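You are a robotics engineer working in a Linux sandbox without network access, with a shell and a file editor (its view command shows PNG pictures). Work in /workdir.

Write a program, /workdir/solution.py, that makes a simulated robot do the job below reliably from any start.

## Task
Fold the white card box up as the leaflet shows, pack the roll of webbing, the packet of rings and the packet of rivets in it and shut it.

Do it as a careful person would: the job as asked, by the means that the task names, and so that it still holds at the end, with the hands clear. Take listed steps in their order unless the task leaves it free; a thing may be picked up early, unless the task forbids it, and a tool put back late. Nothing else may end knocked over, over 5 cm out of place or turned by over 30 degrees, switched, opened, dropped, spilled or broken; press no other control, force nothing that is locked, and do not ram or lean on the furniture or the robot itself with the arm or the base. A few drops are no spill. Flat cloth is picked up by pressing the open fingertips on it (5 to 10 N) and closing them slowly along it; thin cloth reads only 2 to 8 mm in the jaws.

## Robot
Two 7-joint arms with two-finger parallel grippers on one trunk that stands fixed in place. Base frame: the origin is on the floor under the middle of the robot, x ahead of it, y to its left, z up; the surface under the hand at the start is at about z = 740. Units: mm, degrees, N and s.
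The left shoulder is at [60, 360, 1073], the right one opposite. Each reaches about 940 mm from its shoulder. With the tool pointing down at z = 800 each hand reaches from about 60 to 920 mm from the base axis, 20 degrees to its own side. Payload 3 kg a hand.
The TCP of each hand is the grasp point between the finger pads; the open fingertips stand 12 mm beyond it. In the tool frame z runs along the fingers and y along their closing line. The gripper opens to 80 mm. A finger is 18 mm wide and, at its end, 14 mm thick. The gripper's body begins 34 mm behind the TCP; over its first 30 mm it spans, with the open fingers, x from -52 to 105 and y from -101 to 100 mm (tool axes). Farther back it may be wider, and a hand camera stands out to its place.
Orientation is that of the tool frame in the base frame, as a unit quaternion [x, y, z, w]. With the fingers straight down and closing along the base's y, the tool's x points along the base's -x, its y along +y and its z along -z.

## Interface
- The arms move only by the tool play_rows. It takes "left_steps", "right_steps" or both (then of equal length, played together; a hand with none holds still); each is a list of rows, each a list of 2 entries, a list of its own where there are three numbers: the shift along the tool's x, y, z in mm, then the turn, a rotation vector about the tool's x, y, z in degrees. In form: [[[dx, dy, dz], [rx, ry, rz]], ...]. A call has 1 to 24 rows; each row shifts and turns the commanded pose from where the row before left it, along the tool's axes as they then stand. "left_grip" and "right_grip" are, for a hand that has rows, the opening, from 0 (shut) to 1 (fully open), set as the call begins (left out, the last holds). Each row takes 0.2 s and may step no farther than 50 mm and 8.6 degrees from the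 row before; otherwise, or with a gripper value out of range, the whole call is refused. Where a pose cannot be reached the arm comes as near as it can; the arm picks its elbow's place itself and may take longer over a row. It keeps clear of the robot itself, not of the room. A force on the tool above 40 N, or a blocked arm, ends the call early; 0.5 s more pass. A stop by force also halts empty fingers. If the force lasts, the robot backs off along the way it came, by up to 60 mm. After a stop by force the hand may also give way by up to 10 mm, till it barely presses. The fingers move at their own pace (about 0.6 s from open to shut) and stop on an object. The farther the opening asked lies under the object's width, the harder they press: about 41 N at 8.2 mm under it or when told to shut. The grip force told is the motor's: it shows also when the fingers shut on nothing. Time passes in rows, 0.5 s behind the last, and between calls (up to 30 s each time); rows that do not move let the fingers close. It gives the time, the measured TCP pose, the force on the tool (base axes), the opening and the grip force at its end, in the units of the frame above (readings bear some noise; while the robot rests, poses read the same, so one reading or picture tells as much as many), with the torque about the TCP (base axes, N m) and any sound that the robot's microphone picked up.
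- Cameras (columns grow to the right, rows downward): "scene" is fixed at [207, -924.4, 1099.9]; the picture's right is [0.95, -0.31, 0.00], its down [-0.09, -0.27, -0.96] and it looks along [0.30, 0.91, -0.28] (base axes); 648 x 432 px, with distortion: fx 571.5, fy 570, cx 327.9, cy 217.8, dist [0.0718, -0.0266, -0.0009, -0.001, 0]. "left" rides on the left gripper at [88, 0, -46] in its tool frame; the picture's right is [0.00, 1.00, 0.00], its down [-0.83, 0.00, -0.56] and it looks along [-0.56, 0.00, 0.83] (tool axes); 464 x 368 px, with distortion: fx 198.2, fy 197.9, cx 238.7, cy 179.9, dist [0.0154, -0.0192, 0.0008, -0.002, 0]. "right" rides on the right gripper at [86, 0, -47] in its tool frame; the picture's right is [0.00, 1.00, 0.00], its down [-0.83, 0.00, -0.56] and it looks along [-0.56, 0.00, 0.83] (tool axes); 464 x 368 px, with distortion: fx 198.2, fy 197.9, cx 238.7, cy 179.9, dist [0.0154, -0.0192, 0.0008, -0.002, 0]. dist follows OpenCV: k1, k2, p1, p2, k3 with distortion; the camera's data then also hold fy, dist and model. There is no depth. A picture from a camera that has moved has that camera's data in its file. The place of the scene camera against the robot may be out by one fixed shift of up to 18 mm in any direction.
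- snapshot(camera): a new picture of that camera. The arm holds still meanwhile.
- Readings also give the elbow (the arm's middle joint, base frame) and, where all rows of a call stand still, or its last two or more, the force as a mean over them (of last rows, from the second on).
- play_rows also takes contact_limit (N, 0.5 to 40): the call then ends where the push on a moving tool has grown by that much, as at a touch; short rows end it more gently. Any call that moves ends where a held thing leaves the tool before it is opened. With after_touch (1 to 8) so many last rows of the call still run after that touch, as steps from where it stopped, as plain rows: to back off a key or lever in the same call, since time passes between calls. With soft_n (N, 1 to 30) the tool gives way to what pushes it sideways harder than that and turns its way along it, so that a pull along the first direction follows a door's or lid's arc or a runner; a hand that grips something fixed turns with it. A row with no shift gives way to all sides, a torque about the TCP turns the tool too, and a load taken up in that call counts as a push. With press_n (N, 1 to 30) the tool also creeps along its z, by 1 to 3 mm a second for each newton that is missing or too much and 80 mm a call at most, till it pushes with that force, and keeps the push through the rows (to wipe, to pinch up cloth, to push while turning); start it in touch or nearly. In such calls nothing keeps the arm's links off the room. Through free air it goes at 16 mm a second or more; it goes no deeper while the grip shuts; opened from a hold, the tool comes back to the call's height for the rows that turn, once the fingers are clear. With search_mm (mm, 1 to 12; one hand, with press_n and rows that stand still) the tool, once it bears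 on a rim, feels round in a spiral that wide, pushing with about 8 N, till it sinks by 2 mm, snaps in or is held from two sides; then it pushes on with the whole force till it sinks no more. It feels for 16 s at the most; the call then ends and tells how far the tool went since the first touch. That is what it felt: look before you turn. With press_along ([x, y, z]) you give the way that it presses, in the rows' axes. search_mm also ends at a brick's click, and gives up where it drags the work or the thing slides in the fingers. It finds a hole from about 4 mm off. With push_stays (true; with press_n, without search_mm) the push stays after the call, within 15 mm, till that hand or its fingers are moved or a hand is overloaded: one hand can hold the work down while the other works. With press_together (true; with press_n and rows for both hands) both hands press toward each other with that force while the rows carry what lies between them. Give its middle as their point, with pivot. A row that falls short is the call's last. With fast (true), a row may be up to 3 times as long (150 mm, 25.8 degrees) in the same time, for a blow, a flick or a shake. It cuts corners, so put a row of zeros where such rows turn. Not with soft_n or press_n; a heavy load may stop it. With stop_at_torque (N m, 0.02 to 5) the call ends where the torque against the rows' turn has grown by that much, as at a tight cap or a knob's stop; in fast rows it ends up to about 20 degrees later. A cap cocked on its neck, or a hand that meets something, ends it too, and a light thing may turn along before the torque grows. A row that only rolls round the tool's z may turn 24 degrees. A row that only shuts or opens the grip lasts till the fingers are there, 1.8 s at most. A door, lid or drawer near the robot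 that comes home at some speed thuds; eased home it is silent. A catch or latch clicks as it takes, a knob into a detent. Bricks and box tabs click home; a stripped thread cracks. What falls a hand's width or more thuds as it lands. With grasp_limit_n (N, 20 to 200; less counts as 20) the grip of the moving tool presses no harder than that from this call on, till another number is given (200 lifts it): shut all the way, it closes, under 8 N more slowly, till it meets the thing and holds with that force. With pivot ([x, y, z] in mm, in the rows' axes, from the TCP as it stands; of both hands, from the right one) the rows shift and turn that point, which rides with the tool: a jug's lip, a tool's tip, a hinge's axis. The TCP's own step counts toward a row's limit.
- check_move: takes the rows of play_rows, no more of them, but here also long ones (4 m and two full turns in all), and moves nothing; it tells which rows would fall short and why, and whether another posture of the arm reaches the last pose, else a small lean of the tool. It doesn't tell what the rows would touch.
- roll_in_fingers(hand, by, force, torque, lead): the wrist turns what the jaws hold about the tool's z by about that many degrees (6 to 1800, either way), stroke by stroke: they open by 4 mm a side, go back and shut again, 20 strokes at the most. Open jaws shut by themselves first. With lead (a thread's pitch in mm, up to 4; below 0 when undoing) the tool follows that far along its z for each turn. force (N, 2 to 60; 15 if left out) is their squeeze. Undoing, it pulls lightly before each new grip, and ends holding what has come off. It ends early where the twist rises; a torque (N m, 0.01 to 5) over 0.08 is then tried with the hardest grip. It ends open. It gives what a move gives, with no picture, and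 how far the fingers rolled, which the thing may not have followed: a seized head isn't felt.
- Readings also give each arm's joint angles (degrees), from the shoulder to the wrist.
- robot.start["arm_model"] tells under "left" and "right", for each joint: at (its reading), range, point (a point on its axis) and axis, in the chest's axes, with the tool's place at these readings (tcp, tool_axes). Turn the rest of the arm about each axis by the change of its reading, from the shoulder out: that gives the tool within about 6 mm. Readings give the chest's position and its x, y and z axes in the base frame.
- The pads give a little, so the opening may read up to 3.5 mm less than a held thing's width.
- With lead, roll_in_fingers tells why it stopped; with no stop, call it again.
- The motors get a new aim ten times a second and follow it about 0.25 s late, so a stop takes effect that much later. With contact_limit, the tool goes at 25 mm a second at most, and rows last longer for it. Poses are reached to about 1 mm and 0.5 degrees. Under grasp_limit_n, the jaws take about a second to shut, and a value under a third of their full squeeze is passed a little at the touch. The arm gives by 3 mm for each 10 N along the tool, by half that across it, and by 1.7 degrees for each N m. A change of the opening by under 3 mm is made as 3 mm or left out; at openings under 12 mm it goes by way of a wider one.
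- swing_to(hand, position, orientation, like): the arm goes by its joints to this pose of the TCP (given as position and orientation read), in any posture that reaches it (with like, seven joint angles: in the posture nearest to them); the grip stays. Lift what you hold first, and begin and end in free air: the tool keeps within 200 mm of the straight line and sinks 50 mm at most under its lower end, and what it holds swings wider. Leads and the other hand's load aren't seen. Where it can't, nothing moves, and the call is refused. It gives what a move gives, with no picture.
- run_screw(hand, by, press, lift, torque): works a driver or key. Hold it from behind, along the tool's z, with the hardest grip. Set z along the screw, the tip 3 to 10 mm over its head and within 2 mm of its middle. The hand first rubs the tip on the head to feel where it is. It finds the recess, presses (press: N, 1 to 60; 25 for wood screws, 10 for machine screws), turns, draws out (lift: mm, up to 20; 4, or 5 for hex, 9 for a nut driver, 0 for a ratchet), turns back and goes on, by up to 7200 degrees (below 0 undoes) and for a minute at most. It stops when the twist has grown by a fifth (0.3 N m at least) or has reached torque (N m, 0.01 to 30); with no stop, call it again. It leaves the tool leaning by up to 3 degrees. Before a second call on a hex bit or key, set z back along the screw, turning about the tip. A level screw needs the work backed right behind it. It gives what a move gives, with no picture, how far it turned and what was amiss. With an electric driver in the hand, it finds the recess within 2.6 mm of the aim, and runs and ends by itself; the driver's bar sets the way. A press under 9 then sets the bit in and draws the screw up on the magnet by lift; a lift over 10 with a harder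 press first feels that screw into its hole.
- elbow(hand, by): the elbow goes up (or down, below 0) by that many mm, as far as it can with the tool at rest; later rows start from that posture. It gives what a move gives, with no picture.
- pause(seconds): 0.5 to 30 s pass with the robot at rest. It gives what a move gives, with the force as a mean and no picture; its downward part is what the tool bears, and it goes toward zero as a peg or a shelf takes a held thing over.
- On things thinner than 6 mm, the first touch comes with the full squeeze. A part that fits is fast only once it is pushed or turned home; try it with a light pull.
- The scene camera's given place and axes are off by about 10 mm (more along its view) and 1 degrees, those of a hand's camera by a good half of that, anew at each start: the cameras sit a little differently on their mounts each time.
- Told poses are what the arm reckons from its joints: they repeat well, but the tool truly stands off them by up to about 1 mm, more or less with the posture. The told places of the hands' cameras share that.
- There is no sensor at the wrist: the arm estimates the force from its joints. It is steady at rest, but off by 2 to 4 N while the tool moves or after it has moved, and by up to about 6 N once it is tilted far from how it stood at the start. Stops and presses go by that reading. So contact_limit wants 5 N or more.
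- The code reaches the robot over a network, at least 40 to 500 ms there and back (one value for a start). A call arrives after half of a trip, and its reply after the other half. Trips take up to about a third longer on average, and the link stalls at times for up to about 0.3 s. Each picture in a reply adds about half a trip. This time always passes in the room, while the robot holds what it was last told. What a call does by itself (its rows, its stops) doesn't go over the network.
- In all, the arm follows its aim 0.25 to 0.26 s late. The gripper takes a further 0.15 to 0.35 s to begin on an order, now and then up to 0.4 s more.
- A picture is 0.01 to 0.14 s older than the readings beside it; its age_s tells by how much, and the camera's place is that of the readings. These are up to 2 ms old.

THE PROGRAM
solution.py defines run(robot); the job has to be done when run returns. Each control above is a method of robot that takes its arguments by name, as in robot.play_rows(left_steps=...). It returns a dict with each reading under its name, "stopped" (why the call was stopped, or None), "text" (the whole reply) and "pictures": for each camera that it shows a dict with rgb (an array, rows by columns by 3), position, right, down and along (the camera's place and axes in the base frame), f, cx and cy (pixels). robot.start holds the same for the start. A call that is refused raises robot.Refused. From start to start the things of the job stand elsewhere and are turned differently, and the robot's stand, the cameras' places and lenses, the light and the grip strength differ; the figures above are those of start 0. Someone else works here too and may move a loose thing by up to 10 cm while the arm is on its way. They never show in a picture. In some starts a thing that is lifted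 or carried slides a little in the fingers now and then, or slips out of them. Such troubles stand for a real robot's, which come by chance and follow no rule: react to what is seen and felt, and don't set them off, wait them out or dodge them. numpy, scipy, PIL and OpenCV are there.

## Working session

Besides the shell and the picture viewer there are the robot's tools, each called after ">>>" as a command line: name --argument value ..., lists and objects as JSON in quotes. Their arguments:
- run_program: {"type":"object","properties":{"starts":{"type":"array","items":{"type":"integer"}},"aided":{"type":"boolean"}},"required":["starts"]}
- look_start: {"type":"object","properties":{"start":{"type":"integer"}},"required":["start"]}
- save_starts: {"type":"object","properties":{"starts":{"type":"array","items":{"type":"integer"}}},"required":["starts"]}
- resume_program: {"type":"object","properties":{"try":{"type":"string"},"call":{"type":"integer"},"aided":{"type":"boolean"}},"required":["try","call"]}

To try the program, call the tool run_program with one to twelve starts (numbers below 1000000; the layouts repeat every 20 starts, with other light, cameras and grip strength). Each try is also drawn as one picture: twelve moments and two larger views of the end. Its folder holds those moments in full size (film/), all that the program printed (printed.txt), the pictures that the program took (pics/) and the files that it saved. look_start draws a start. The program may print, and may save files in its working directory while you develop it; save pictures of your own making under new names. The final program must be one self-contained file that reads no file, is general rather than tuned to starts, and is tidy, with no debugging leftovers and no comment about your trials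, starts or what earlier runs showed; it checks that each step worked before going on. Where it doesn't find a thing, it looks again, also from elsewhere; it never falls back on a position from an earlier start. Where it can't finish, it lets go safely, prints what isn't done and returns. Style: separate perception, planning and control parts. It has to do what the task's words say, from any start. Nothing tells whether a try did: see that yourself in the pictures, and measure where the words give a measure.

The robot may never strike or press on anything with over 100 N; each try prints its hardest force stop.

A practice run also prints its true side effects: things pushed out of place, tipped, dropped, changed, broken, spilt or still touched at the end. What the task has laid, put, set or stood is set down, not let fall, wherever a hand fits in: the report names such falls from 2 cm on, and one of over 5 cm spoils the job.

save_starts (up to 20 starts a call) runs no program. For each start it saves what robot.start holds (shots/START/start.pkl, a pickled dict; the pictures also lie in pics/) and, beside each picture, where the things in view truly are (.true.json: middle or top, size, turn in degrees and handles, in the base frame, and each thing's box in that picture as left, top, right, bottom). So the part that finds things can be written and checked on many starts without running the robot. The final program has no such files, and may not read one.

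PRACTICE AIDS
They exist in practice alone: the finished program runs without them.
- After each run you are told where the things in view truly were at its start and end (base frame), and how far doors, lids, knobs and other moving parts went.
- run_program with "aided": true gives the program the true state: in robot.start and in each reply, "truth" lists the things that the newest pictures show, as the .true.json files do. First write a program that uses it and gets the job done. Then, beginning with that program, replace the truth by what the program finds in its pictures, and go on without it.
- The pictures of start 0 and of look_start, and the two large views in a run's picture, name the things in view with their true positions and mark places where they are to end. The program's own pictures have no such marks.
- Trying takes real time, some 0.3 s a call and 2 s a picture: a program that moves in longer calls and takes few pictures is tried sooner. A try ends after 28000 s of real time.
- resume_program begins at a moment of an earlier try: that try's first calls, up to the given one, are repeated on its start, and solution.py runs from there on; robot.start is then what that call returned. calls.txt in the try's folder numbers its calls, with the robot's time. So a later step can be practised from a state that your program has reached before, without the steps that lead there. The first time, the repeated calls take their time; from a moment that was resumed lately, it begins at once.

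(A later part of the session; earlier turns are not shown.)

```bash
cd /workdir; ls; ls dev runs | head -100
```

```text
__pycache__
dev
pics
runs
shots
solution.py
start0
view
dev:
cam.py
e1.py
e10.py
e2.py
e3.py
e4.py
e5.py
e6.py
e7.py
e8.py
e9.py
e9a.py
geo.py
lib0.py
lib1.py
mk.sh
ops.py
vw.py

runs:
002_start0
003_start0
004_start0
005_start0
006_start0
007_start0
008_start0
009_start0
010_start0
011_start0
012_start0
013_start0
014_start0
015_start0
016_start0
017_start0
018_start0
019_start0
020_start0
021_start0
022_start0
023_start0
024_start0
025_start0
026_start0
027_start0
028_start0
029_start0
030_start0
031_start0
032_start0
033_start0
034_start0
035_start0
036_start0
037_start0
038_start0
039_start0
040_start0
041_start0
042_start0
043_start0
044_start0
045_start0
```

```bash
cd /workdir; cat dev/lib1.py dev/geo.py dev/ops.py
```

```text
import numpy as np, pickle, json, os
from scipy.spatial.transform import Rotation as Rot
np.set_printoptions(precision=1, suppress=True, linewidth=200)
X,Y,Z=np.eye(3)
TABLE=740.
def rotv(v): return Rot.from_rotvec(np.radians(v)).as_matrix()
DOWN=np.diag([-1.,1,-1])
def att(psi,lean=(0,0)): return rotv([-lean[1],lean[0],0])@rotv([0,0,psi-180])@DOWN
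def sin(d): return np.sin(np.radians(d))
def cos(d): return np.cos(np.radians(d))
TIP=np.array([0,0,12.])
class Box:
    def __init__(s,x,y,yaw): s.o=np.array([x,y,0.]); s.yaw=yaw; s.R=rotv([0,0,yaw])
    def pose(s,p,psi,lean=(0,0),pt=TIP):
        l=(s.R@[lean[0],lean[1],0])[:2]; a=psi+s.yaw
        return np.r_[s.o+s.R@np.asarray(p,float)-att(a,l)@np.asarray(pt,float),a,l]
    def local(s,p): return s.R.T@(p-s.o)
def up(q,z): return np.r_[q[:2],z,q[3:]]
def by(q,d): return q+np.r_[d,0,0,0]
class Rig:
    def __init__(s,robot,m=1):
        s.r=robot; s.last=robot.start; s.truth={}; s.n=0; s.m=m; s.M=np.diag([1.,m,1]); s.fresh=set(); s.quiet=False
        s.side={'L':'left' if m>0 else 'right','F':'right' if m>0 else 'left'}
        s.note(robot.start); s.cmd={}
        for h,mid in(('L',95),('F',265)): s.cmd[h]=s.meas(h,mid)
    def meas(s,h,near=None):
        k=s.side[h]; p=s.M@np.array(s.last[k+'_position'],float)-[0,0,TABLE]
        R=s.M@Rot.from_quat(s.last[k+'_orientation']).as_matrix()@s.M
        u=-R[:,2]; t=np.hypot(*u[:2]); l=u[:2]/max(t,1e-9)*np.degrees(np.arctan2(t,u[2]))
        x=rotv([-l[1],l[0],0]).T@R[:,0]; a=np.degrees(np.arctan2(x[1],x[0]))
        near=s.cmd[h][3] if near is None else near
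        return np.r_[p,near+(a-near+180)%360-180,l]
    def pt(s,h,pt=TIP):
        q=s.meas(h); return q[:3]+att(q[3],q[4:])@pt
    def force(s,h): return s.M@np.array(s.last[s.side[h]+'_wrist_force'])
    def gap(s,h): return s.last[s.side[h]+'_finger_gap']
    def note(s,rep):
        if 'left_position' in rep: s.last=rep
        t=rep.get('truth')
        if t:
            if isinstance(t,dict): t=t.get('things',t)
            s.fresh=set()
            for x in t: s.truth[x['name']]=x; s.fresh.add(x['name'])
    def show(s,tag,hs='LF'):
        L=s.last; snd=[l for l in L['text'].split('\n') if 'sound' in l.lower() or 'heard' in l.lower() or 'short' in l.lower()]
        if s.quiet and not L['stopped'] and not snd or (not tag and not L['stopped'] and not snd): return
        print(f"[{s.n}] {tag} t={L['time']:.0f}",*[f"{h}: d{(s.meas(h)-s.cmd[h])[:3]} F{s.force(h)} g{s.gap(h)}" for h in hs], 'STOP '+str(L['stopped'])[:150] if L['stopped'] else '', snd or '')
    def angles(s,tag=''):
        ab=lambda n:''.join(w[0] for w in n[15:].split())
        now={ab(n):round(t['now']) for n,t in sorted(s.truth.items()) if n.startswith('white card box') and 'now' in t and n in s.fresh}
        now.update({'box':(*[int(v) for v in t['centre']],t['yaw'],t['tilt']) for n,t in s.truth.items() if n=='white card box' and n in s.fresh})
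        old=s.__dict__.setdefault('old',{}); print('   ',tag,' '.join(f'{k}={v}' for k,v in now.items() if old.get(k,0)!=v)); old.update(now)
    def snap(s,cam='scene',name=None):
        cam=s.side.get(cam,cam)
        rep=s.r.snapshot(camera=cam); s.n+=1; s.note(rep)
        p=rep['pictures'][cam]
        if name: pickle.dump((p,rep.get('truth'),{k:v for k,v in rep.items() if k not in('pictures','truth')}),open(name+'.pkl','wb'))
        return p
    def see(s,tag='',name=None,cam='scene'): s.snap(cam,name); s.angles(tag)
    def box(s):
        T=s.truth; t=T['white card box']; c=np.array(t['centre'])*[1,s.m,1]
        yaw=(t['yaw']*s.m+90)%180-90
        return Box(c[0],c[1]+.5,yaw)
    def dense(s,q0,way,mm,deg):
        out=[]
        for q in way:
            d=q-q0; n=max(1,int(np.ceil(max(np.linalg.norm(d[:3])/mm,(np.linalg.norm(d[3:])*1.05)/deg)-1e-6)))
            out+=[q0+d*k/n for k in range(1,n+1)]; q0=q
        return out
    def rows(s,q0,qs):
        rows=[]
        for q in qs:
            R0=att(q0[3],q0[4:]); R=att(q[3],q[4:])
            rows.append([(s.M@R0.T@(q-q0)[:3]).tolist(),np.degrees(Rot.from_matrix(s.M@R0.T@R@s.M).as_rotvec()).tolist()]); q0=q
        return rows
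    def go(s,L=None,F=None,mm=40,deg=8.3,Lg=None,Fg=None,tag='',**kw):
        ways={h:s.dense(s.cmd[h],w if isinstance(w,list) else [w],mm,deg) for h,w in(('L',L),('F',F)) if w is not None}
        n=max(len(w) for w in ways.values())
        for w in ways.values(): w+=[w[-1]]*(n-len(w))
        for a in range(0,n,24):
            args=dict(kw)
            for h,w in ways.items():
                args[s.side[h]+'_steps']=s.rows(s.cmd[h],w[a:a+24]); s.cmd[h]=w[a:a+24][-1]
                g=Lg if h=='L' else Fg
                if g is not None: args[s.side[h]+'_grip']=g/80
            rep=s.r.play_rows(**args); s.n+=1; s.note(rep)
            s.show(tag if a+24>=n or rep['stopped'] else '')
            if 'short by' in rep['text'] and not kw.get('contact_limit'): raise SystemExit(print('SHORT',tag))
            if rep['stopped'] or 'press_n' in kw or 'soft_n' in kw:
                for h in 'LF': s.cmd[h]=s.meas(h)
                if rep['stopped']: return rep
        return rep
    def move(s,h,way,gap=None,**kw): return s.go(**{h:way,h+'g':gap},**kw)
    def touch(s,h,depth=8):
        "down from where it stands till touch; gives the lowest tip's told height"
        q=s.cmd[h]; qq=s.quiet; sh=s.show; s.show=lambda *a:None
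        r=s.move(h,by(q,[0,0,-depth]),mm=.45,contact_limit=5); s.show=sh
        return s.meas(h)[2] if r['stopped'] else None
def _mir(poly): return [(-x,y) for x,y in poly][::-1]
def _sym(half): return half+_mir(half)
PANELS={}  # name: parent, hinge point, axis, outline
PANELS['base']=(None,(0,0),(1,0),_sym([(91.5,-87),(91.5,86)]))
PANELS['fw']=('base',(0,-87),(-1,0),_sym([(93,-138),(93,-87)]))
PANELS['wt']=('fw',(0,-138),(-1,0),_sym([(90,-145),(90,-138)]))
PANELS['iw']=('wt',(0,-145),(-1,0),_sym([(86,-195),(88,-145)]))
PANELS['bw']=('base',(0,86),(1,0),_sym([(93,86),(93,137)]))
PANELS['l']=('bw',(0,137),(1,0),_sym([(87,137),(87,300)]))
PANELS['lf']=('l',(0,300),(1,0),_sym([(85,300),(75,342)]))
for _s,_n in((1,'r'),(-1,'l')):
    _f=(lambda p:p) if _s>0 else _mir
    PANELS[_n+'s']=('base',(_s*91.5,0),(0,-_s),_f([(91.5,-83),(143.5,-83),(143.5,83),(91.5,83)]))
    PANELS[_n+'fe']=(_n+'s',(0,-83),(-1,0),_f([(94,-143),(132,-143),(143,-123),(143,-83),(94,-83)]))
    PANELS[_n+'be']=(_n+'s',(0,83),(1,0),_f([(94,83),(143,83),(143,119),(132,139),(94,139)]))
    PANELS[_n+'lw']=('l',(_s*87,0),(0,-_s),_f([(87,143),(105,149),(120,165),(129,187),(129,275),(87,292)]))
def place(ang):
    "rotation and shift of every panel, from flat card coordinates to the box frame"
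    T={}
    for n,(par,h,ax,poly) in PANELS.items():
        if par is None: T[n]=(np.eye(3),np.zeros(3)); continue
        R=rotv(np.r_[ax,0]*ang.get(n,0.)); h=np.r_[h,1.4]; Rp,tp=T[par]
        T[n]=(Rp@R,Rp@(h-R@h)+tp)
    return T
def _fill(poly,step=3):
    import cv2
    P=np.array(poly,np.float32); lo,hi=P.min(0),P.max(0)
    pts=[(x,y) for x in np.arange(lo[0],hi[0],6) for y in np.arange(lo[1],hi[1],6) if cv2.pointPolygonTest(P,(float(x),float(y)),False)>0]
    for a,b in zip(P,np.roll(P,-1,0)): pts+=list(np.linspace(a,b,int(np.linalg.norm(b-a)/step)+2))
    return np.c_[np.array(pts),np.full(len(pts),1.4)]
CLOUD={n:_fill(v[3]) for n,v in PANELS.items()}
def parts(gap):
    w=gap/2
    return dict(body=((-32,-101,-125),(32,101,-34)),cam=((72,-13,-68),(105,13,-34)),plate=((-52,-16,-100),(-32,16,-58)),
                fp=((-9,w,-34),(9,w+14,12)),fm=((-9,-w-14,-34),(9,-w,12)))
def sdf(P,lo,hi):
    d=np.maximum(np.array(lo)-P,P-np.array(hi)); return np.linalg.norm(np.maximum(d,0),axis=-1)+np.minimum(d.max(-1),0)
def _edges(lo,hi):
    g=[np.linspace(a,b,max(2,int((b-a)/8))) for a,b in zip(lo,hi)]
    P=np.stack(np.meshgrid(*g,indexing='ij'),-1).reshape(-1,3); return P[sdf(P,lo,hi)>-1e-6]
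_HP=np.vstack([_edges(*parts(0)[k]) for k in('body','cam','plate')])
def hands_gap(a,b):
    P=(a[:3]+_HP@att(a[3],a[4:]).T-b[:3])@att(b[3],b[4:])
    return min(sdf(P,*parts(0)[k]).min() for k in('body','cam','plate'))
def clear(q,gap,ang,B=None,lim=4):
    B=B or Box(0,0,0); T=place(ang); R=att(q[3],q[4:]); out={}
    for n,(Rp,t) in T.items():
        P=((CLOUD[n]@Rp.T+t)@B.R.T+B.o-q[:3])@R
        for k,b in parts(gap).items():
            d=sdf(P,*b).min()-1.4
            if d<lim: out[k+'-'+n]=round(float(d),1)
    for k,b in parts(gap).items():
        d=(q[:3]+_edges(*b)@R.T)[:,2].min()
        if d<lim and k[0]!='f': out[k+'-table']=round(float(d),1)
    return out
_go=Rig.go
def _checked(s,L=None,F=None,mm=40,deg=8.3,**kw):
    W={h:s.dense(s.cmd[h],w if isinstance(w,list) else [w],mm,deg) if w is not None else [s.cmd[h]] for h,w in(('L',L),('F',F))}
    n=max(len(w) for w in W.values())
    d=min(hands_gap(W['L'][min(i,len(W['L'])-1)],W['F'][min(i,len(W['F'])-1)]) for i in range(n))
    if d<4: raise SystemExit(print('HANDS TOO CLOSE',d,kw.get('tag')))
    return _go(s,L,F,mm,deg,**kw)
Rig.go=_checked
def az(v): return np.degrees(np.arctan2(v[1],v[0]))
def psi_for(h,a): 
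    lo=100 if h=='F' else -70
    return lo+(a-lo)%360
def other(h): return 'F' if h=='L' else 'L'
def tool_pt(psi,u,gap=0):
    "tip edge of the hand that lies farthest along u"
    d=att(psi).T@np.r_[u,0]
    return np.array([9*np.round(d[0]),(gap/2+14)*np.round(d[1]),12.])
def lowest(g,h,gap=0): return min(g.pt(h,np.array([a,b,12.]))[2] for a in(-9,9) for b in(-gap/2-14,gap/2+14))
def travel(g,h,q,gap=None,z=110):
    c=g.cmd[h]; z0=max(z,c[2]); z1=max(z,q[2])
    g.move(h,[up(c,z0),up(q,z1),q],gap)
def hold(g,B,h,p,psi,lean=(0,0),gap=70,depth=7.5,pre=(0,0),pt=TIP,z=110,top=0):
    P=lambda z,d=(0,0): B.pose([p[0]+d[0],p[1]+d[1],z+top],psi,lean,pt)
    travel(g,h,P(9),gap,z)
    s=np.r_[np.array([60,360 if h=='L' else -360])-P(0)[:2],0]; s/=np.linalg.norm(s)
    for k in range(3):
        r=g.move(h,[P(3.3),by(P(3-depth,pre),.28*depth*s)],mm=2,tag='hold')
        if not r['stopped']: break
        g.move(h,[P(9)])
def release(g,h,z=110,to=None):
    c=g.cmd[h]; u=-att(c[3],c[4:])[:,2]; g.move(h,[by(c,14*u),by(c,u*max(z-c[2],14))]+([to] if to is not None else []))
def bite(g,B,h,H,u,r,top=57,push=7,psi=None,holder=None):
    H=np.array(H,float); u=np.array(u,float)
    psi=psi or psi_for(h,az(u)+90 if (az(u)+90)%360 in(((270,180) if h=='F' else (90,180))) else az(u)-90)
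    lead=tool_pt(psi,-u)
    P=lambda s,z: B.pose(np.r_[H+u*s,z],psi,-3*u,lead)
    travel(g,h,P(r-18,8),0)
    if holder: holder()
    g.move(h,[P(r-18,.3)],mm=2); dz=lowest(g,h)-2.6
    g.move(h,[P(r-18,7),P(r+4,7),P(r+4,2.4+dz)],mm=10)
    zc=.9; zs=[]
    for k in range(4):
        g.move(h,[P(r+3,zc+dz)],mm=.5); z0=lowest(g,h)-dz; zs.append(round(z0,1))
        if z0<1.0: break
        zc-=min(.6,z0-.7)
    print(zs,zc)
    g.move(h,[P(r-push,(zc+.8)/2+dz)],mm=1.5); f=g.force(h); z0=lowest(g,h)-dz
    dr=(B.local(g.pt(h,lead))[:2]-H)@u-(r-1)
    g.move(h,[P(dr+(r-push-1)*cos(a)+.5*sin(a),1.4+dz+(r-push-1)*sin(a)-.5*cos(a)) for a in np.arange(3,top+.1,3)])
    print(f'bite dz {dz:.2f} z0 {z0:.2f} dr {dr:.1f} f {f} left',(g.meas(h)-g.cmd[h])[:3])
    g.move(h,[P(r*cos(top)+3,r*sin(top)+8),P(r+8,r*sin(top)+8)],mm=10)
    return dz,dr
def fold(g,B,h,H,u,r,top,off,first=25,side=(0,0)):
    dz,dr=off
    H=np.array(H,float); u=np.array(u,float); psi=psi_for(h,az(u)); lead=tool_pt(psi,-u)
    P=lambda s,z,l=0: B.pose(np.r_[H+u*(s+dr),z+dz],psi,l*u+np.array(side)*np.clip((z-3)/25,0,1),lead)
    c=g.cmd[h]; g.move(h,[up(P(r+8,0),c[2]),P(r+8,3)])
    way=[P(r*cos(first)+3,3)]
    for a in np.arange(first,90,5): way.append(P((r-2)*cos(a)+1.4*sin(a),max(3,1.4+r*sin(a)-np.interp(a,[25,50,90],[19,16,11]))))
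    k=r-11
    for a in np.r_[np.arange(90,top,5),top]: way.append(P(k*cos(a)+1.4*sin(a),1.4+k*sin(a)-1.4*cos(a),min(8,(a-90)/4)))
    g.move(h,way,tag='fold'); g.move(h,[way[-1]]*2); g.see('peak')
    g.move(h,way[::-3][1:5]+[P(r/2,r+10)])
def ear(g,B,h,sx,sy,top=160,z=13):
    psi=270 if h=='F' else 90
    H=np.array([sx*92.5,sy*83]); k=40
    d=lambda a:np.array([-sx*sin(a),sy*cos(a)]); n=lambda a:np.array([sx*cos(a),sy*sin(a)])
    def at(a):
        r=np.clip(a,0,90); e=abs(a-r)
        c=H+k*d(a)+n(a)*(1.4+9*cos(e)+7*sin(e))
        return B.pose(np.r_[c-47*d(r),z],psi+sx*sy*(r-90))
    c=g.cmd[h]; far=B.R@[0,sy*40,0]
    g.move(h,[up(by(c,far),110),up(by(at(-30),far),110),up(at(-30),80),at(-30)],80)
    g.move(h,[at(a) for a in np.r_[np.arange(-20,0,10),np.arange(0,91,7.5),np.arange(100,top,8),top,top,top]],tag='ear'); g.see('swept')
    g.move(h,[at(a) for a in np.arange(top-10,78,-8)]+[up(at(78),80)],mm=25); g.see('rest')
```

```bash
cd /workdir; for f in e5.py e7.py e8.py e9a.py e9.py e10.py mk.sh vw.py cam.py; do echo "#### $f"; cat dev/$f; done
```

```text
#### e5.py
def side(g,sx):
    h='F' if sx>0 else 'L'; o=other(h); sy=1 if o=='L' else -1
    g.snap(); B=g.box()
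    H=lambda: hold(g,B,o,(-sx*42,sy*30),180 if sx>0 else 360,(-sx*10,0),pre=(sx*1.3,0),pt=[9,0,12])
    if sx>0: H()
    dz=bite(g,B,h,(sx*91.5,-sy*12),(sx,0),52,holder=None if sx>0 else H); g.see('bitten')
    fold(g,B,h,(sx*91.5,-sy*50),(sx,0),52,168 if sx>0 else 164,dz,side=(0,-sy*12)); g.see('rest')
    release(g,'F',to=B.pose([100,-200,150],g.cmd['F'][3])); release(g,'L',to=B.pose([-60,200,150],g.cmd['L'][3]))
def run(robot):
    g=Rig(robot); B=g.box()
    g.go(L=[B.pose([-80,200,200],180)],F=[B.pose([170,-200,200],270)])
    side(g,1); side(g,-1); g.see('sides','s')
    print('MARK sides',g.n)
    B=g.box(); hold(g,B,'L',(0,112),180,gap=80)
    for sx in(1,-1): ear(g,B,'F',sx,-1)
    release(g,'F',to=B.pose([0,-250,150],270)); release(g,'L',to=B.pose([0,250,150],180))
    g.snap(); B=g.box(); hold(g,B,'F',(0,-112),180,gap=80)
    for sx in(1,-1): ear(g,B,'L',sx,1)
    release(g,'L',to=B.pose([0,250,150],90)); release(g,'F',to=B.pose([0,-250,150],180))
    g.see('ears','e'); print('MARK ears',g.n)
#### e7.py
def chain(t1,ph,s,off=1.4):
    "point on the outer face of the inner wall, s from its hinge"
    d=lambda a:np.array([-cos(a),sin(a)])
    wt=np.interp(ph-t1,[0,45,65,115,140,155,168,180],[0,10,16,18,28,38,58,90])
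    return np.array([-87,1.4])+51*d(t1)+7*d(t1+wt)+s*d(ph)+off*d(ph-90)
def front(g):
    g.snap(); B=g.box(); psi=180
    hold(g,B,'L',(0,119),180,lean=(0,-1),gap=80)
    dz,dr=bite(g,B,'F',(0,-141.5),(0,-1),53.5,top=68,psi=psi); g.see('bitten')
    def P(yz,gap,edge):
        pt=np.array([0,gap/2+(14 if edge else 0),12.])
        return B.pose([0,yz[0]-dr,yz[1]+dz],psi,(0,0),pt)
    G=56
    c=g.cmd['F']; g.move('F',[up(P((-205,3),G,1),c[2])],G); g.move('F',[P((-205,3),G,1)])
    way=[P((-192,3),G,1)]
    for t1,ph in((0,30),(0,42),(4,56),(14,74),(28,92)):
        way.append(P(chain(t1,ph,46.5 if ph<60 else 50)+[-4.3,-14],G,1))
    g.move('F',way,mm=4,tag='p1'); g.see()
    g.move('F',[P(chain(t1,ph,37),G,1) for t1,ph in((42,108),(53,128),(63,148),(70,166),(75,180))],mm=5,tag='p2'); g.see()
    for t1,ph in((79,195),(83,210)):
        g.move('F',[P(chain(t1,ph,24),G,0)],mm=2,tag='p3'); g.see((t1,ph))
    g.snap('scene','f1')
    def Q(t1,ph,s):
        c=chain(t1,ph,s); gap=c[0]+88.4+51*cos(t1)
        return P(c,gap,0),gap
    release(g,'L',to=B.pose([0,220,150],180))
    for t1,ph,s in((86,222,24),(88,235,25),(89,248,27),(90,260,30),(90,270,34)):
        q,gap=Q(t1,ph,s); g.move('F',[(g.cmd['F']+q)/2,q,q],gap-(1.5 if ph==270 else 0),tag='p5',grasp_limit_n=20); g.see((ph,round(gap)))
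    g.move('F',[q]*3,30); g.move('F',[up(q,120)]); g.see('rest','f2')
def run(robot):
    g=Rig(robot); front(g); print('MARK front',g.n)
#### e8.py
def run(robot):
    g=Rig(robot); g.snap(); B=g.box(); g.angles()
    def P(gap,z): return B.pose([0,-88.4+gap/2,z],180)
    def step(gap,z,cmd=None,d=0,**kw):
        q=by(P(gap,z),[-.27*d,-.1*d,0]); r=g.move('F',[(g.cmd['F']+q)/2,q,q,q],cmd or gap,mm=3,tag=f'{gap},{z}',**kw); g.see(); 
        if 'click' in r['text']: print(r['text'][-300:])
        print('   grip',r['right_gripper_force'])
    step(10,13,16,grasp_limit_n=200); step(10,6,16,d=5);step(10,3,9,d=8); step(10,0,9,d=11); step(10,-2,9,d=13); step(10,-3.5,9,d=14.5); step(10,-3.5,5,d=14.5)
    step(10,12,12); step(40,14); step(70,14); g.move('F',[P(70,100)]); g.see('rest','c')
#### e9a.py
def wing(g,sx,top):
    h='F' if sx>0 else 'L'; o=other(h); sy=1 if o=='L' else -1
    g.snap(); B=g.box(); y0=205
    H=lambda: hold(g,B,o,(-sx*42,y0+sy*20),180 if sx>0 else 360,(-sx*10,0),pre=(sx*1.3,0),pt=[9,0,12])
    if sx>0: H()
    dz=bite(g,B,h,(sx*87,y0+20-sy*15),(sx,0),42,holder=None if sx>0 else H); g.see('bitten')
    fold(g,B,h,(sx*87,y0+25-sy*30),(sx,0),42,top,dz,side=(0,-sy*12)); g.see('rest')
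    release(g,'F',to=B.pose([100,0,150],g.cmd['F'][3])); release(g,'L',to=B.pose([-60,400,150],g.cmd['L'][3]))
def flap(g,top):
    g.snap(); B=g.box()
    hold(g,B,'F',(0,165),270,gap=70)
    dz=bite(g,B,'L',(0,300),(0,1),42,psi=180); g.see('bitten')
    fold(g,B,'L',(0,300),(0,1),42,top,dz); g.see('rest')
    release(g,'L',to=B.pose([-60,400,150],g.cmd['L'][3])); release(g,'F',to=B.pose([100,0,150],g.cmd['F'][3]))
def slide(g,to):
    g.snap(); B=g.box()
    P=lambda b,z:b.pose([0,-83.5,z],180)
    travel(g,'F',P(B,25),40); g.move('F',[P(B,25)]*4,3,grasp_limit_n=25)
    g.move('F',[P(B,27),P(to,27),P(to,25)],mm=8,deg=2,tag='slid'); g.move('F',[P(to,25)]*3,40); g.move('F',[P(to,110)])
#### e9.py
def wing(g,sx,top):
    h='F' if sx>0 else 'L'; o=other(h); sy=1 if o=='L' else -1
    g.snap(); B=g.box(); y0=205
    H=lambda: hold(g,B,o,(-sx*42,y0+sy*20),180 if sx>0 else 360,(-sx*10,0),pre=(sx*1.3,0),pt=[9,0,12])
    if sx>0: H()
    dz=bite(g,B,h,(sx*87,y0+20-sy*15),(sx,0),42,holder=None if sx>0 else H); g.see('bitten')
    fold(g,B,h,(sx*87,y0+25-sy*30),(sx,0),42,top,dz,side=(0,-sy*12)); g.see('rest')
    release(g,'F',to=B.pose([100,0,150],g.cmd['F'][3])); release(g,'L',to=B.pose([-60,400,150],g.cmd['L'][3]))
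def flap(g,top):
    g.snap(); B=g.box()
    hold(g,B,'F',(0,165),270,gap=70)
    dz=bite(g,B,'L',(0,300),(0,1),42,psi=180); g.see('bitten')
    fold(g,B,'L',(0,300),(0,1),42,top,dz); g.see('rest')
    release(g,'L',to=B.pose([-60,400,150],g.cmd['L'][3])); release(g,'F',to=B.pose([100,0,150],g.cmd['F'][3]))
def slide(g,to):
    g.snap(); B=g.box()
    P=lambda b,z:b.pose([0,-83.5,z],180)
    travel(g,'F',P(B,25),40); g.move('F',[P(B,25)]*4,3,grasp_limit_n=25)
    g.move('F',[P(B,27),P(to,27),P(to,25)],mm=8,deg=2,tag='slid'); g.move('F',[P(to,25)]*3,40); g.move('F',[P(to,110)])
def run(robot):
    g=Rig(robot); g.snap(); B=g.box()
    g.go(L=[B.pose([-60,400,150],180)],F=[B.pose([100,0,150],270)])
    slide(g,Box(480,-215,-15)); g.see()
    flap(g,179); wing(g,1,179); wing(g,-1,179); g.see('done','w'); print('MARK',g.n)
#### e10.py
def lidpt(b,l,s,off):
    "point s along the lid from its hinge and off outside of its middle plane"
    d=lambda a:np.array([cos(a),sin(a)])
    return np.array([86,1.4])+51*d(b)+s*d(b+l)+off*d(b+l-90)
def lid(g):
    g.snap(); B=g.box()
    hold(g,B,'F',(0,-88.4),270,lean=(0,-35),gap=76,pt=[5,0,12],top=50.5,depth=5.5)
    G=lambda b,l,h=17: B.pose(np.r_[0,lidpt(b,l,163-h*sin(8),-h*cos(8))],180,(0,-8-(b+l)*.85))
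    travel(g,'L',G(0,0,60),30); g.move('L',[G(0,0)],mm=10); g.move('L',[G(0,0)]*5,0,grasp_limit_n=20,tag='grip'); g.see()
    g.move('L',[G(a,0) for a in np.arange(3,70,3)],tag='arc'); g.see()
    g.move('L',[G(a,0) for a in np.arange(66,29,-4)]); g.move('L',[G(30,0)]*4,30); g.move('L',[G(30,0,70)],mm=12); g.see('rest')
    P=lambda yz,l: B.pose([0,yz[0],yz[1]],90,(0,l),[-9,0,12])
    E=lambda b,l,s=164.4,lean=30: P(lidpt(b,l,s,0)-22*np.array([sin(lean),cos(lean)]),lean)
    g.move('L',[up(P((330,0),0),170),E(17,0,195),E(17,0,175)],0); g.move('L',[E(20,0,160)],mm=4); g.see()
    for b,l in((32,12),(40,22)):
        g.move('L',[E(b,l,163)],mm=8); g.see((b,l))
    for b,l,s,ln in((50,32,140,30),(55,38,100,30),(72,38,90,20),(88,38,90,10),(91,50,92,10),(91,62,96,10),(88,70,100,10),(88,74,100,10),(88,77,100,10),(88,80,100,10),(89,85,100,10),(90,90,100,10),(90,92,100,10)):
        q=B.pose(np.r_[0,lidpt(b,l,s,1.4)],90,(0,ln),[-9 if b+l<180-ln else 9,0,12]) if b+l<180-ln else B.pose(np.r_[0,lidpt(b,l,s-18,1.4)],90,(0,ln),[9,0,12])
        g.move('L',[q],mm=6,tag='shut' if l>69 else ''); g.see((b,l))
        if l==50:
            c=g.cmd['F']; p=B.local(c[:3]+att(c[3],c[4:])@[5,0,12]); g.move('F',[B.pose(p,270,(0,-a),[5,0,12]) for a in np.arange(33,19,-2)],tag='roll'); g.cmd['L']=g.meas('L')
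        if l==80: release(g,'F',to=B.pose([0,-200,150],270))
    g.move('L',[by(g.cmd['L'],[0,0,70])],mm=5,tag='off'); g.see('free','s')
    release(g,'L',to=B.pose([0,250,200],90)); release(g,'F',to=B.pose([0,-200,200],270)); g.see('end','e')
def run(robot):
    g=Rig(robot); lid(g)
#### mk.sh
#!/bin/bash
cd /workdir/dev; cat "$@" > ../solution.py; python3 -m py_compile ../solution.py
#### vw.py
import sys,pickle,numpy as np
from PIL import Image
# usage: vw.py out scale cols file[:x0,y0,x1,y1] ...
out,sc,cols=sys.argv[1],float(sys.argv[2]),int(sys.argv[3]); ims=[]
for a in sys.argv[4:]:
    f,*c=a.split(':')
    im=Image.fromarray(pickle.load(open(f,'rb'))[0]['rgb']) if f.endswith('.pkl') else Image.open(f).convert('RGB')
    if c: im=im.crop(tuple(map(int,c[0].split(','))))
    ims.append(im.resize((int(im.width*sc),int(im.height*sc)),Image.LANCZOS))
W=max(i.width for i in ims);H=max(i.height for i in ims)
G=Image.new('RGB',(W*cols,H*((len(ims)+cols-1)//cols)))
for k,i in enumerate(ims): G.paste(i,(k%cols*W,k//cols*H))
G.save('/workdir/view/'+out+'.png')
#### cam.py
import numpy as np, cv2
def project(pic,P):
    P=np.asarray(P,float); d=P-np.asarray(pic['position'])
    z=d@np.asarray(pic['along']); x=d@np.asarray(pic['right'])/z; y=d@np.asarray(pic['down'])/z
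    k1,k2,p1,p2,k3=pic['dist']; r2=x*x+y*y; s=1+k1*r2+k2*r2*r2+k3*r2**3
    xd=x*s+2*p1*x*y+p2*(r2+2*x*x); yd=y*s+p1*(r2+2*y*y)+2*p2*x*y
    uv=np.stack([pic['f']*xd+pic['cx'],pic['fy']*yd+pic['cy']],-1)
    uv[(z<=0)|(r2>2.6)]=-1e4
    return uv
def ortho(pic,O,ex,ey,xr,yr,s):
    xs=np.arange(xr[0],xr[1],1/s); ys=np.arange(yr[0],yr[1],1/s)
    P=np.asarray(O)+xs[:,None,None]*np.asarray(ex)+ys[None,:,None]*np.asarray(ey)
    uv=project(pic,P).astype(np.float32)
    return cv2.remap(pic['rgb'],uv[...,0],uv[...,1],cv2.INTER_CUBIC)
```

```bash
cd /workdir; cat runs/045_start0/printed.txt | tail -50; ls runs/045_start0 runs/045_start0/film; tail -30 runs/045_start0/calls.txt | cut -c1-150; cat shots/0/pics/000_scene.true.json | python3 -c "
import json,sys
d=json.load(sys.stdin)
d=d['things'] if isinstance(d,dict) else d
for x in d: print(x)
"
```

```text
[3] hold t=516 L: d[0.  0.2 0.5] F[-0.1  0.6  0.3] g70.0 F: d[ 1.1 -0.4  4.6] F[-0.7 -1.2 20.7] g76.4  
[6] grip t=524 L: d[0.9 0.4 0.7] F[ 0.2 -1.1 -0.1] g2.8 F: d[ 0.7 -0.4  4.2] F[-1.8 -0.8 19.1] g76.2  
     fw=90 iw=101 lbe=88 llw=96 ls=89 lf=98 rlw=96 rs=89 wt=78 box=(469, -214, 742, -17.0, 0)
[8] arc t=530 L: d[2.1 0.6 1.1] F[1.4 4.4 0.2] g2.8 F: d[ 0.6 -0.3  4. ] F[-1.9  0.6 18.2] g76.4  
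     bw=56 l=16 lf=85 box=(469, -214, 741, -17.0, 0)
    rest l=2 lf=93 rbe=87
     bw=19 l=3
    (32, 12) bw=36 l=7
    (40, 22) bw=49 l=11 box=(469, -214, 742, -17.0, 0)
    (50, 32) bw=64 l=12 box=(469, -214, 743, -17.0, 1)
    (55, 38) bw=68 l=18 rbe=88 box=(469, -214, 741, -17.0, 0)
    (72, 38) bw=78 lbe=89 l=29 rbe=89 box=(469, -214, 742, -17.0, 0)
    (88, 38) bw=90 lbe=90 l=34 rbe=90 box=(469, -214, 741, -18.0, 0)
    (91, 50) l=51 box=(469, -214, 743, -18.0, 1)
[31] roll t=570 L: d[ 2.7  0.8 -0.9] F[0.3 0.3 0.8] g0.0 F: d[ 0.8 -1.1  4.1] F[-6.7 -3.1 16.1] g76.6  
    (91, 62) l=61 lf=116 box=(470, -214, 742, -17.0, 0)
[34] shut t=575 L: d[ 0.6 -0.1  0.8] F[-0.6  0.6  1.5] g0.0 F: d[ 1.  -1.3  4.1] F[-6.7 -4.  15.1] g76.6  
    (88, 70) iw=102 l=67 lf=97 wt=77 box=(470, -214, 741, -17.0, 0)
[36] shut t=577 L: d[ 0.1 -0.7  0.6] F[0.6 1.  1.1] g0.0 F: d[ 1.  -1.3  4.1] F[-6.7 -3.5 15.3] g76.6  
    (88, 74) l=71
[38] shut t=579 L: d[-0.1 -1.   0.5] F[1.6 0.7 1.8] g0.0 F: d[ 1.1 -1.2  4.1] F[-6.8 -3.3 15. ] g76.6  
    (88, 77) l=74 lf=99
[40] shut t=581 L: d[-0.2 -1.   0.2] F[ 0.8 -0.6  2.1] g0.0 F: d[ 1.1 -1.2  4.1] F[-6.5 -3.4 15.1] g76.6  
    (88, 80) l=78 lf=98
[43] shut t=584 L: d[ 0.4 -1.   0.6] F[0.4 0.2 0.9] g0.0 F: d[0.2 0.  0.1] F[-2.5  1.2 -1.3] g76.4  
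    (89, 85) l=83 lf=97 box=(470, -215, 741, -18.0, 0)
[45] shut t=586 L: d[ 0.2 -1.   0.4] F[0.3 0.4 2.5] g0.0 F: d[0.2 0.1 0.2] F[-2.5  1.2 -1.4] g76.4  
    (90, 90) l=90
[47] shut t=588 L: d[ 0.4 -1.   0.7] F[ 0.6 -0.3  2.7] g0.0 F: d[0.1 0.  0.2] F[-2.5  1.3 -1.4] g76.4  
    (90, 92) l=91
[49] off t=592 L: d[ 0.5 -1.3  0.2] F[ 0.  -0.7  1.3] g0.0 F: d[0.2 0.1 0.1] F[-2.8  1.5 -0.8] g76.4  
    free bw=82 l=61 rbe=89 box=(466, -227, 741, -18.0, 0)
    end bw=52 lbe=88 l=54 rbe=88 box=(466, -228, 741, -18.0, 0)
runs/045_start0:
calls.txt
e.pkl
film
film.png
pics
printed.txt
s.pkl
solution.py

runs/045_start0/film:
00_506s.png
01_524s.png
02_539s.png
03_549s.png
04_556s.png
05_562s.png
06_572s.png
07_578s.png
08_581s.png
09_587s.png
10_593s.png
11_598s.png
253 559.2 s snapshot
254 561.7 s play_rows
255 562.0 s snapshot
256 564.7 s play_rows
257 565.1 s snapshot
258 567.3 s play_rows
259 567.7 s snapshot
260 570.2 s play_rows
261 572.0 s play_rows
262 572.4 s snapshot
263 574.6 s play_rows
264 575.1 s snapshot
265 577.4 s play_rows
266 577.8 s snapshot
267 579.1 s play_rows
268 579.4 s snapshot
269 580.7 s play_rows
270 581.1 s snapshot
271 583.2 s play_rows
272 584.5 s play_rows
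273 585.0 s snapshot
274 586.5 s play_rows
275 586.9 s snapshot
276 588.2 s play_rows
277 588.6 s snapshot
278 592.5 s play_rows
279 592.9 s snapshot
280 595.8 s play_rows
281 597.4 s play_rows
282 597.9 s snapshot
{'name': 'white card box', 'centre': [493.0, -49.0, 741.0], 'size': [183.0, 173.0, 3.0], 'yaw': 0.0, 'tilt': 0, 'foot_top_z': [740.0, 743.0], 'box': [265, 253, 399, 303]}
{'name': 'roll of webbing', 'centre': [401.0, -391.0, 750.0], 'size': [52.0, 52.0, 20.0], 'yaw': 9.0, 'tilt': 0, 'foot_top_z': [740.0, 760.0], 'box': [321, 368, 370, 411]}
{'name': 'white card box inside', 'top': [493.0, -48.0, 743.0], 'size': [156.0, 136.0], 'yaw': 0.0}
{'name': 'packet of rings', 'centre': [683.0, -334.0, 750.0], 'size': [80.0, 46.0, 20.0], 'yaw': 109.0, 'tilt': 0, 'foot_top_z': [740.0, 760.0], 'box': [494, 308, 570, 354]}
{'name': 'packet of rivets', 'centre': [546.0, 404.0, 750.0], 'size': [62.0, 40.0, 20.0], 'yaw': -165.0, 'tilt': 0, 'foot_top_z': [740.0, 760.0], 'box': [276, 197, 306, 211]}
{'name': 'white card box lid', 'centre': [493.0, 170.0, 741.0], 'moves': 'turns', 'axis': [1.0, 0.0, 0.0], 'pivot': [493.0, 88.0, 741.0], 'now': 0.0, 'shut_open': [90.0, 0.0], 'box': [245, 223, 349, 254]}
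{'name': 'white card box back wall', 'centre': [493.0, 63.0, 741.0], 'moves': 'turns', 'axis': [1.0, 0.0, 0.0], 'pivot': [493.0, 37.0, 741.0], 'now': -0.0, 'shut_open': [90.0, 0.0], 'box': [259, 245, 360, 264]}
{'name': 'white card box right lid wing', 'centre': [600.0, 173.0, 741.0], 'handles': [[615.0, 185.0, 741.0]], 'moves': 'turns', 'axis': [0.0, -1.0, 0.0], 'pivot': [580.0, 170.0, 741.0], 'now': 0.0, 'shut_open': [90.0, 0.0], 'box': [326, 223, 360, 245]}
{'name': 'white card box right back ear', 'centre': [610.0, 62.0, 741.0], 'handles': [[606.0, 84.0, 741.0]], 'moves': 'turns', 'axis': [1.0, 0.0, 0.0], 'pivot': [611.0, 34.0, 741.0], 'now': 0.0, 'shut_open': [90.0, 0.0], 'box': [352, 242, 384, 254]}
{'name': 'white card box left lid wing', 'centre': [386.0, 173.0, 741.0], 'handles': [[371.0, 185.0, 741.0]], 'moves': 'turns', 'axis': [0.0, 1.0, 0.0], 'pivot': [406.0, 170.0, 741.0], 'now': 0.0, 'shut_open': [90.0, 0.0], 'box': [227, 230, 260, 254]}
{'name': 'white card box lid flap', 'centre': [494.0, 272.0, 741.0], 'handles': [[494.0, 286.0, 741.0]], 'moves': 'turns', 'axis': [1.0, 0.0, 0.0], 'pivot': [493.0, 251.0, 741.0], 'now': 0.0, 'shut_open': [90.0, 0.0], 'box': [248, 218, 321, 229]}
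{'name': 'white card box left back ear', 'centre': [376.0, 63.0, 741.0], 'handles': [[386.0, 85.0, 741.0]], 'moves': 'turns', 'axis': [1.0, 0.0, 0.0], 'pivot': [375.0, 34.0, 741.0], 'now': 0.0, 'shut_open': [90.0, 0.0], 'box': [234, 254, 263, 267]}
{'name': 'white card box inner wall', 'centre': [492.0, -219.0, 741.0], 'handles': [[492.0, -236.0, 741.0]], 'moves': 'turns', 'axis': [-1.0, 0.0, 0.0], 'pivot': [492.0, -194.0, 741.0], 'now': -0.0, 'shut_open': [90.0, 0.0], 'box': [300, 302, 427, 335]}
{'name': 'white card box right side', 'centre': [610.0, -50.0, 741.0], 'moves': 'turns', 'axis': [0.0, -1.0, 0.0], 'pivot': [584.0, -50.0, 741.0], 'now': 0.0, 'shut_open': [90.0, 0.0], 'box': [361, 250, 427, 288]}
{'name': 'white card box wall top', 'centre': [492.0, -191.0, 741.0], 'moves': 'turns', 'axis': [-1.0, 0.0, 0.0], 'pivot': [492.0, -187.0, 741.0], 'now': -0.0, 'shut_open': [90.0, 0.0], 'box': [299, 300, 413, 319]}
{'name': 'white card box front wall', 'centre': [493.0, -162.0, 741.0], 'moves': 'turns', 'axis': [-1.0, 0.0, 0.0], 'pivot': [493.0, -136.0, 741.0], 'now': -0.0, 'shut_open': [90.0, 0.0], 'box': [288, 288, 414, 318]}
```

View /workdir/start0/pics/000_scene.png

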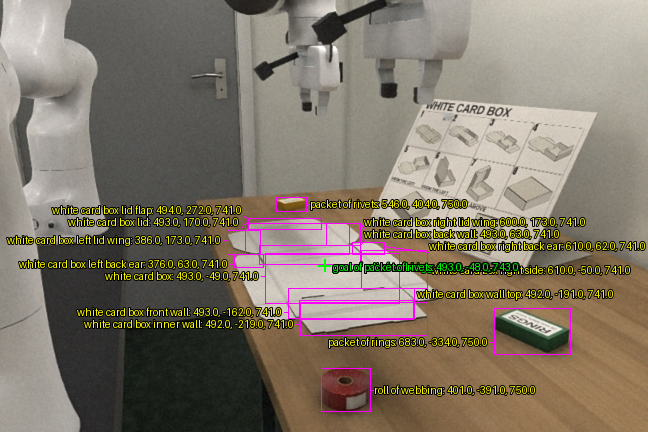

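```bash
cd /workdir; ls view | head -80; python3 - <<'E'
import pickle,numpy as np,sys
sys.path.insert(0,'dev')
from PIL import Image
p=pickle.load(open('runs/002_start0/leaf.pkl','rb'))[0]
Image.fromarray(p['rgb']).resize((464*3,368*3),Image.LANCZOS).save('view/leaf.png')
E
```

```text
a.png
b.png
g.png
l.png
left0.png
left1.png
right0.png
right1.png
s0.png
scene0.png
scene1.png
```

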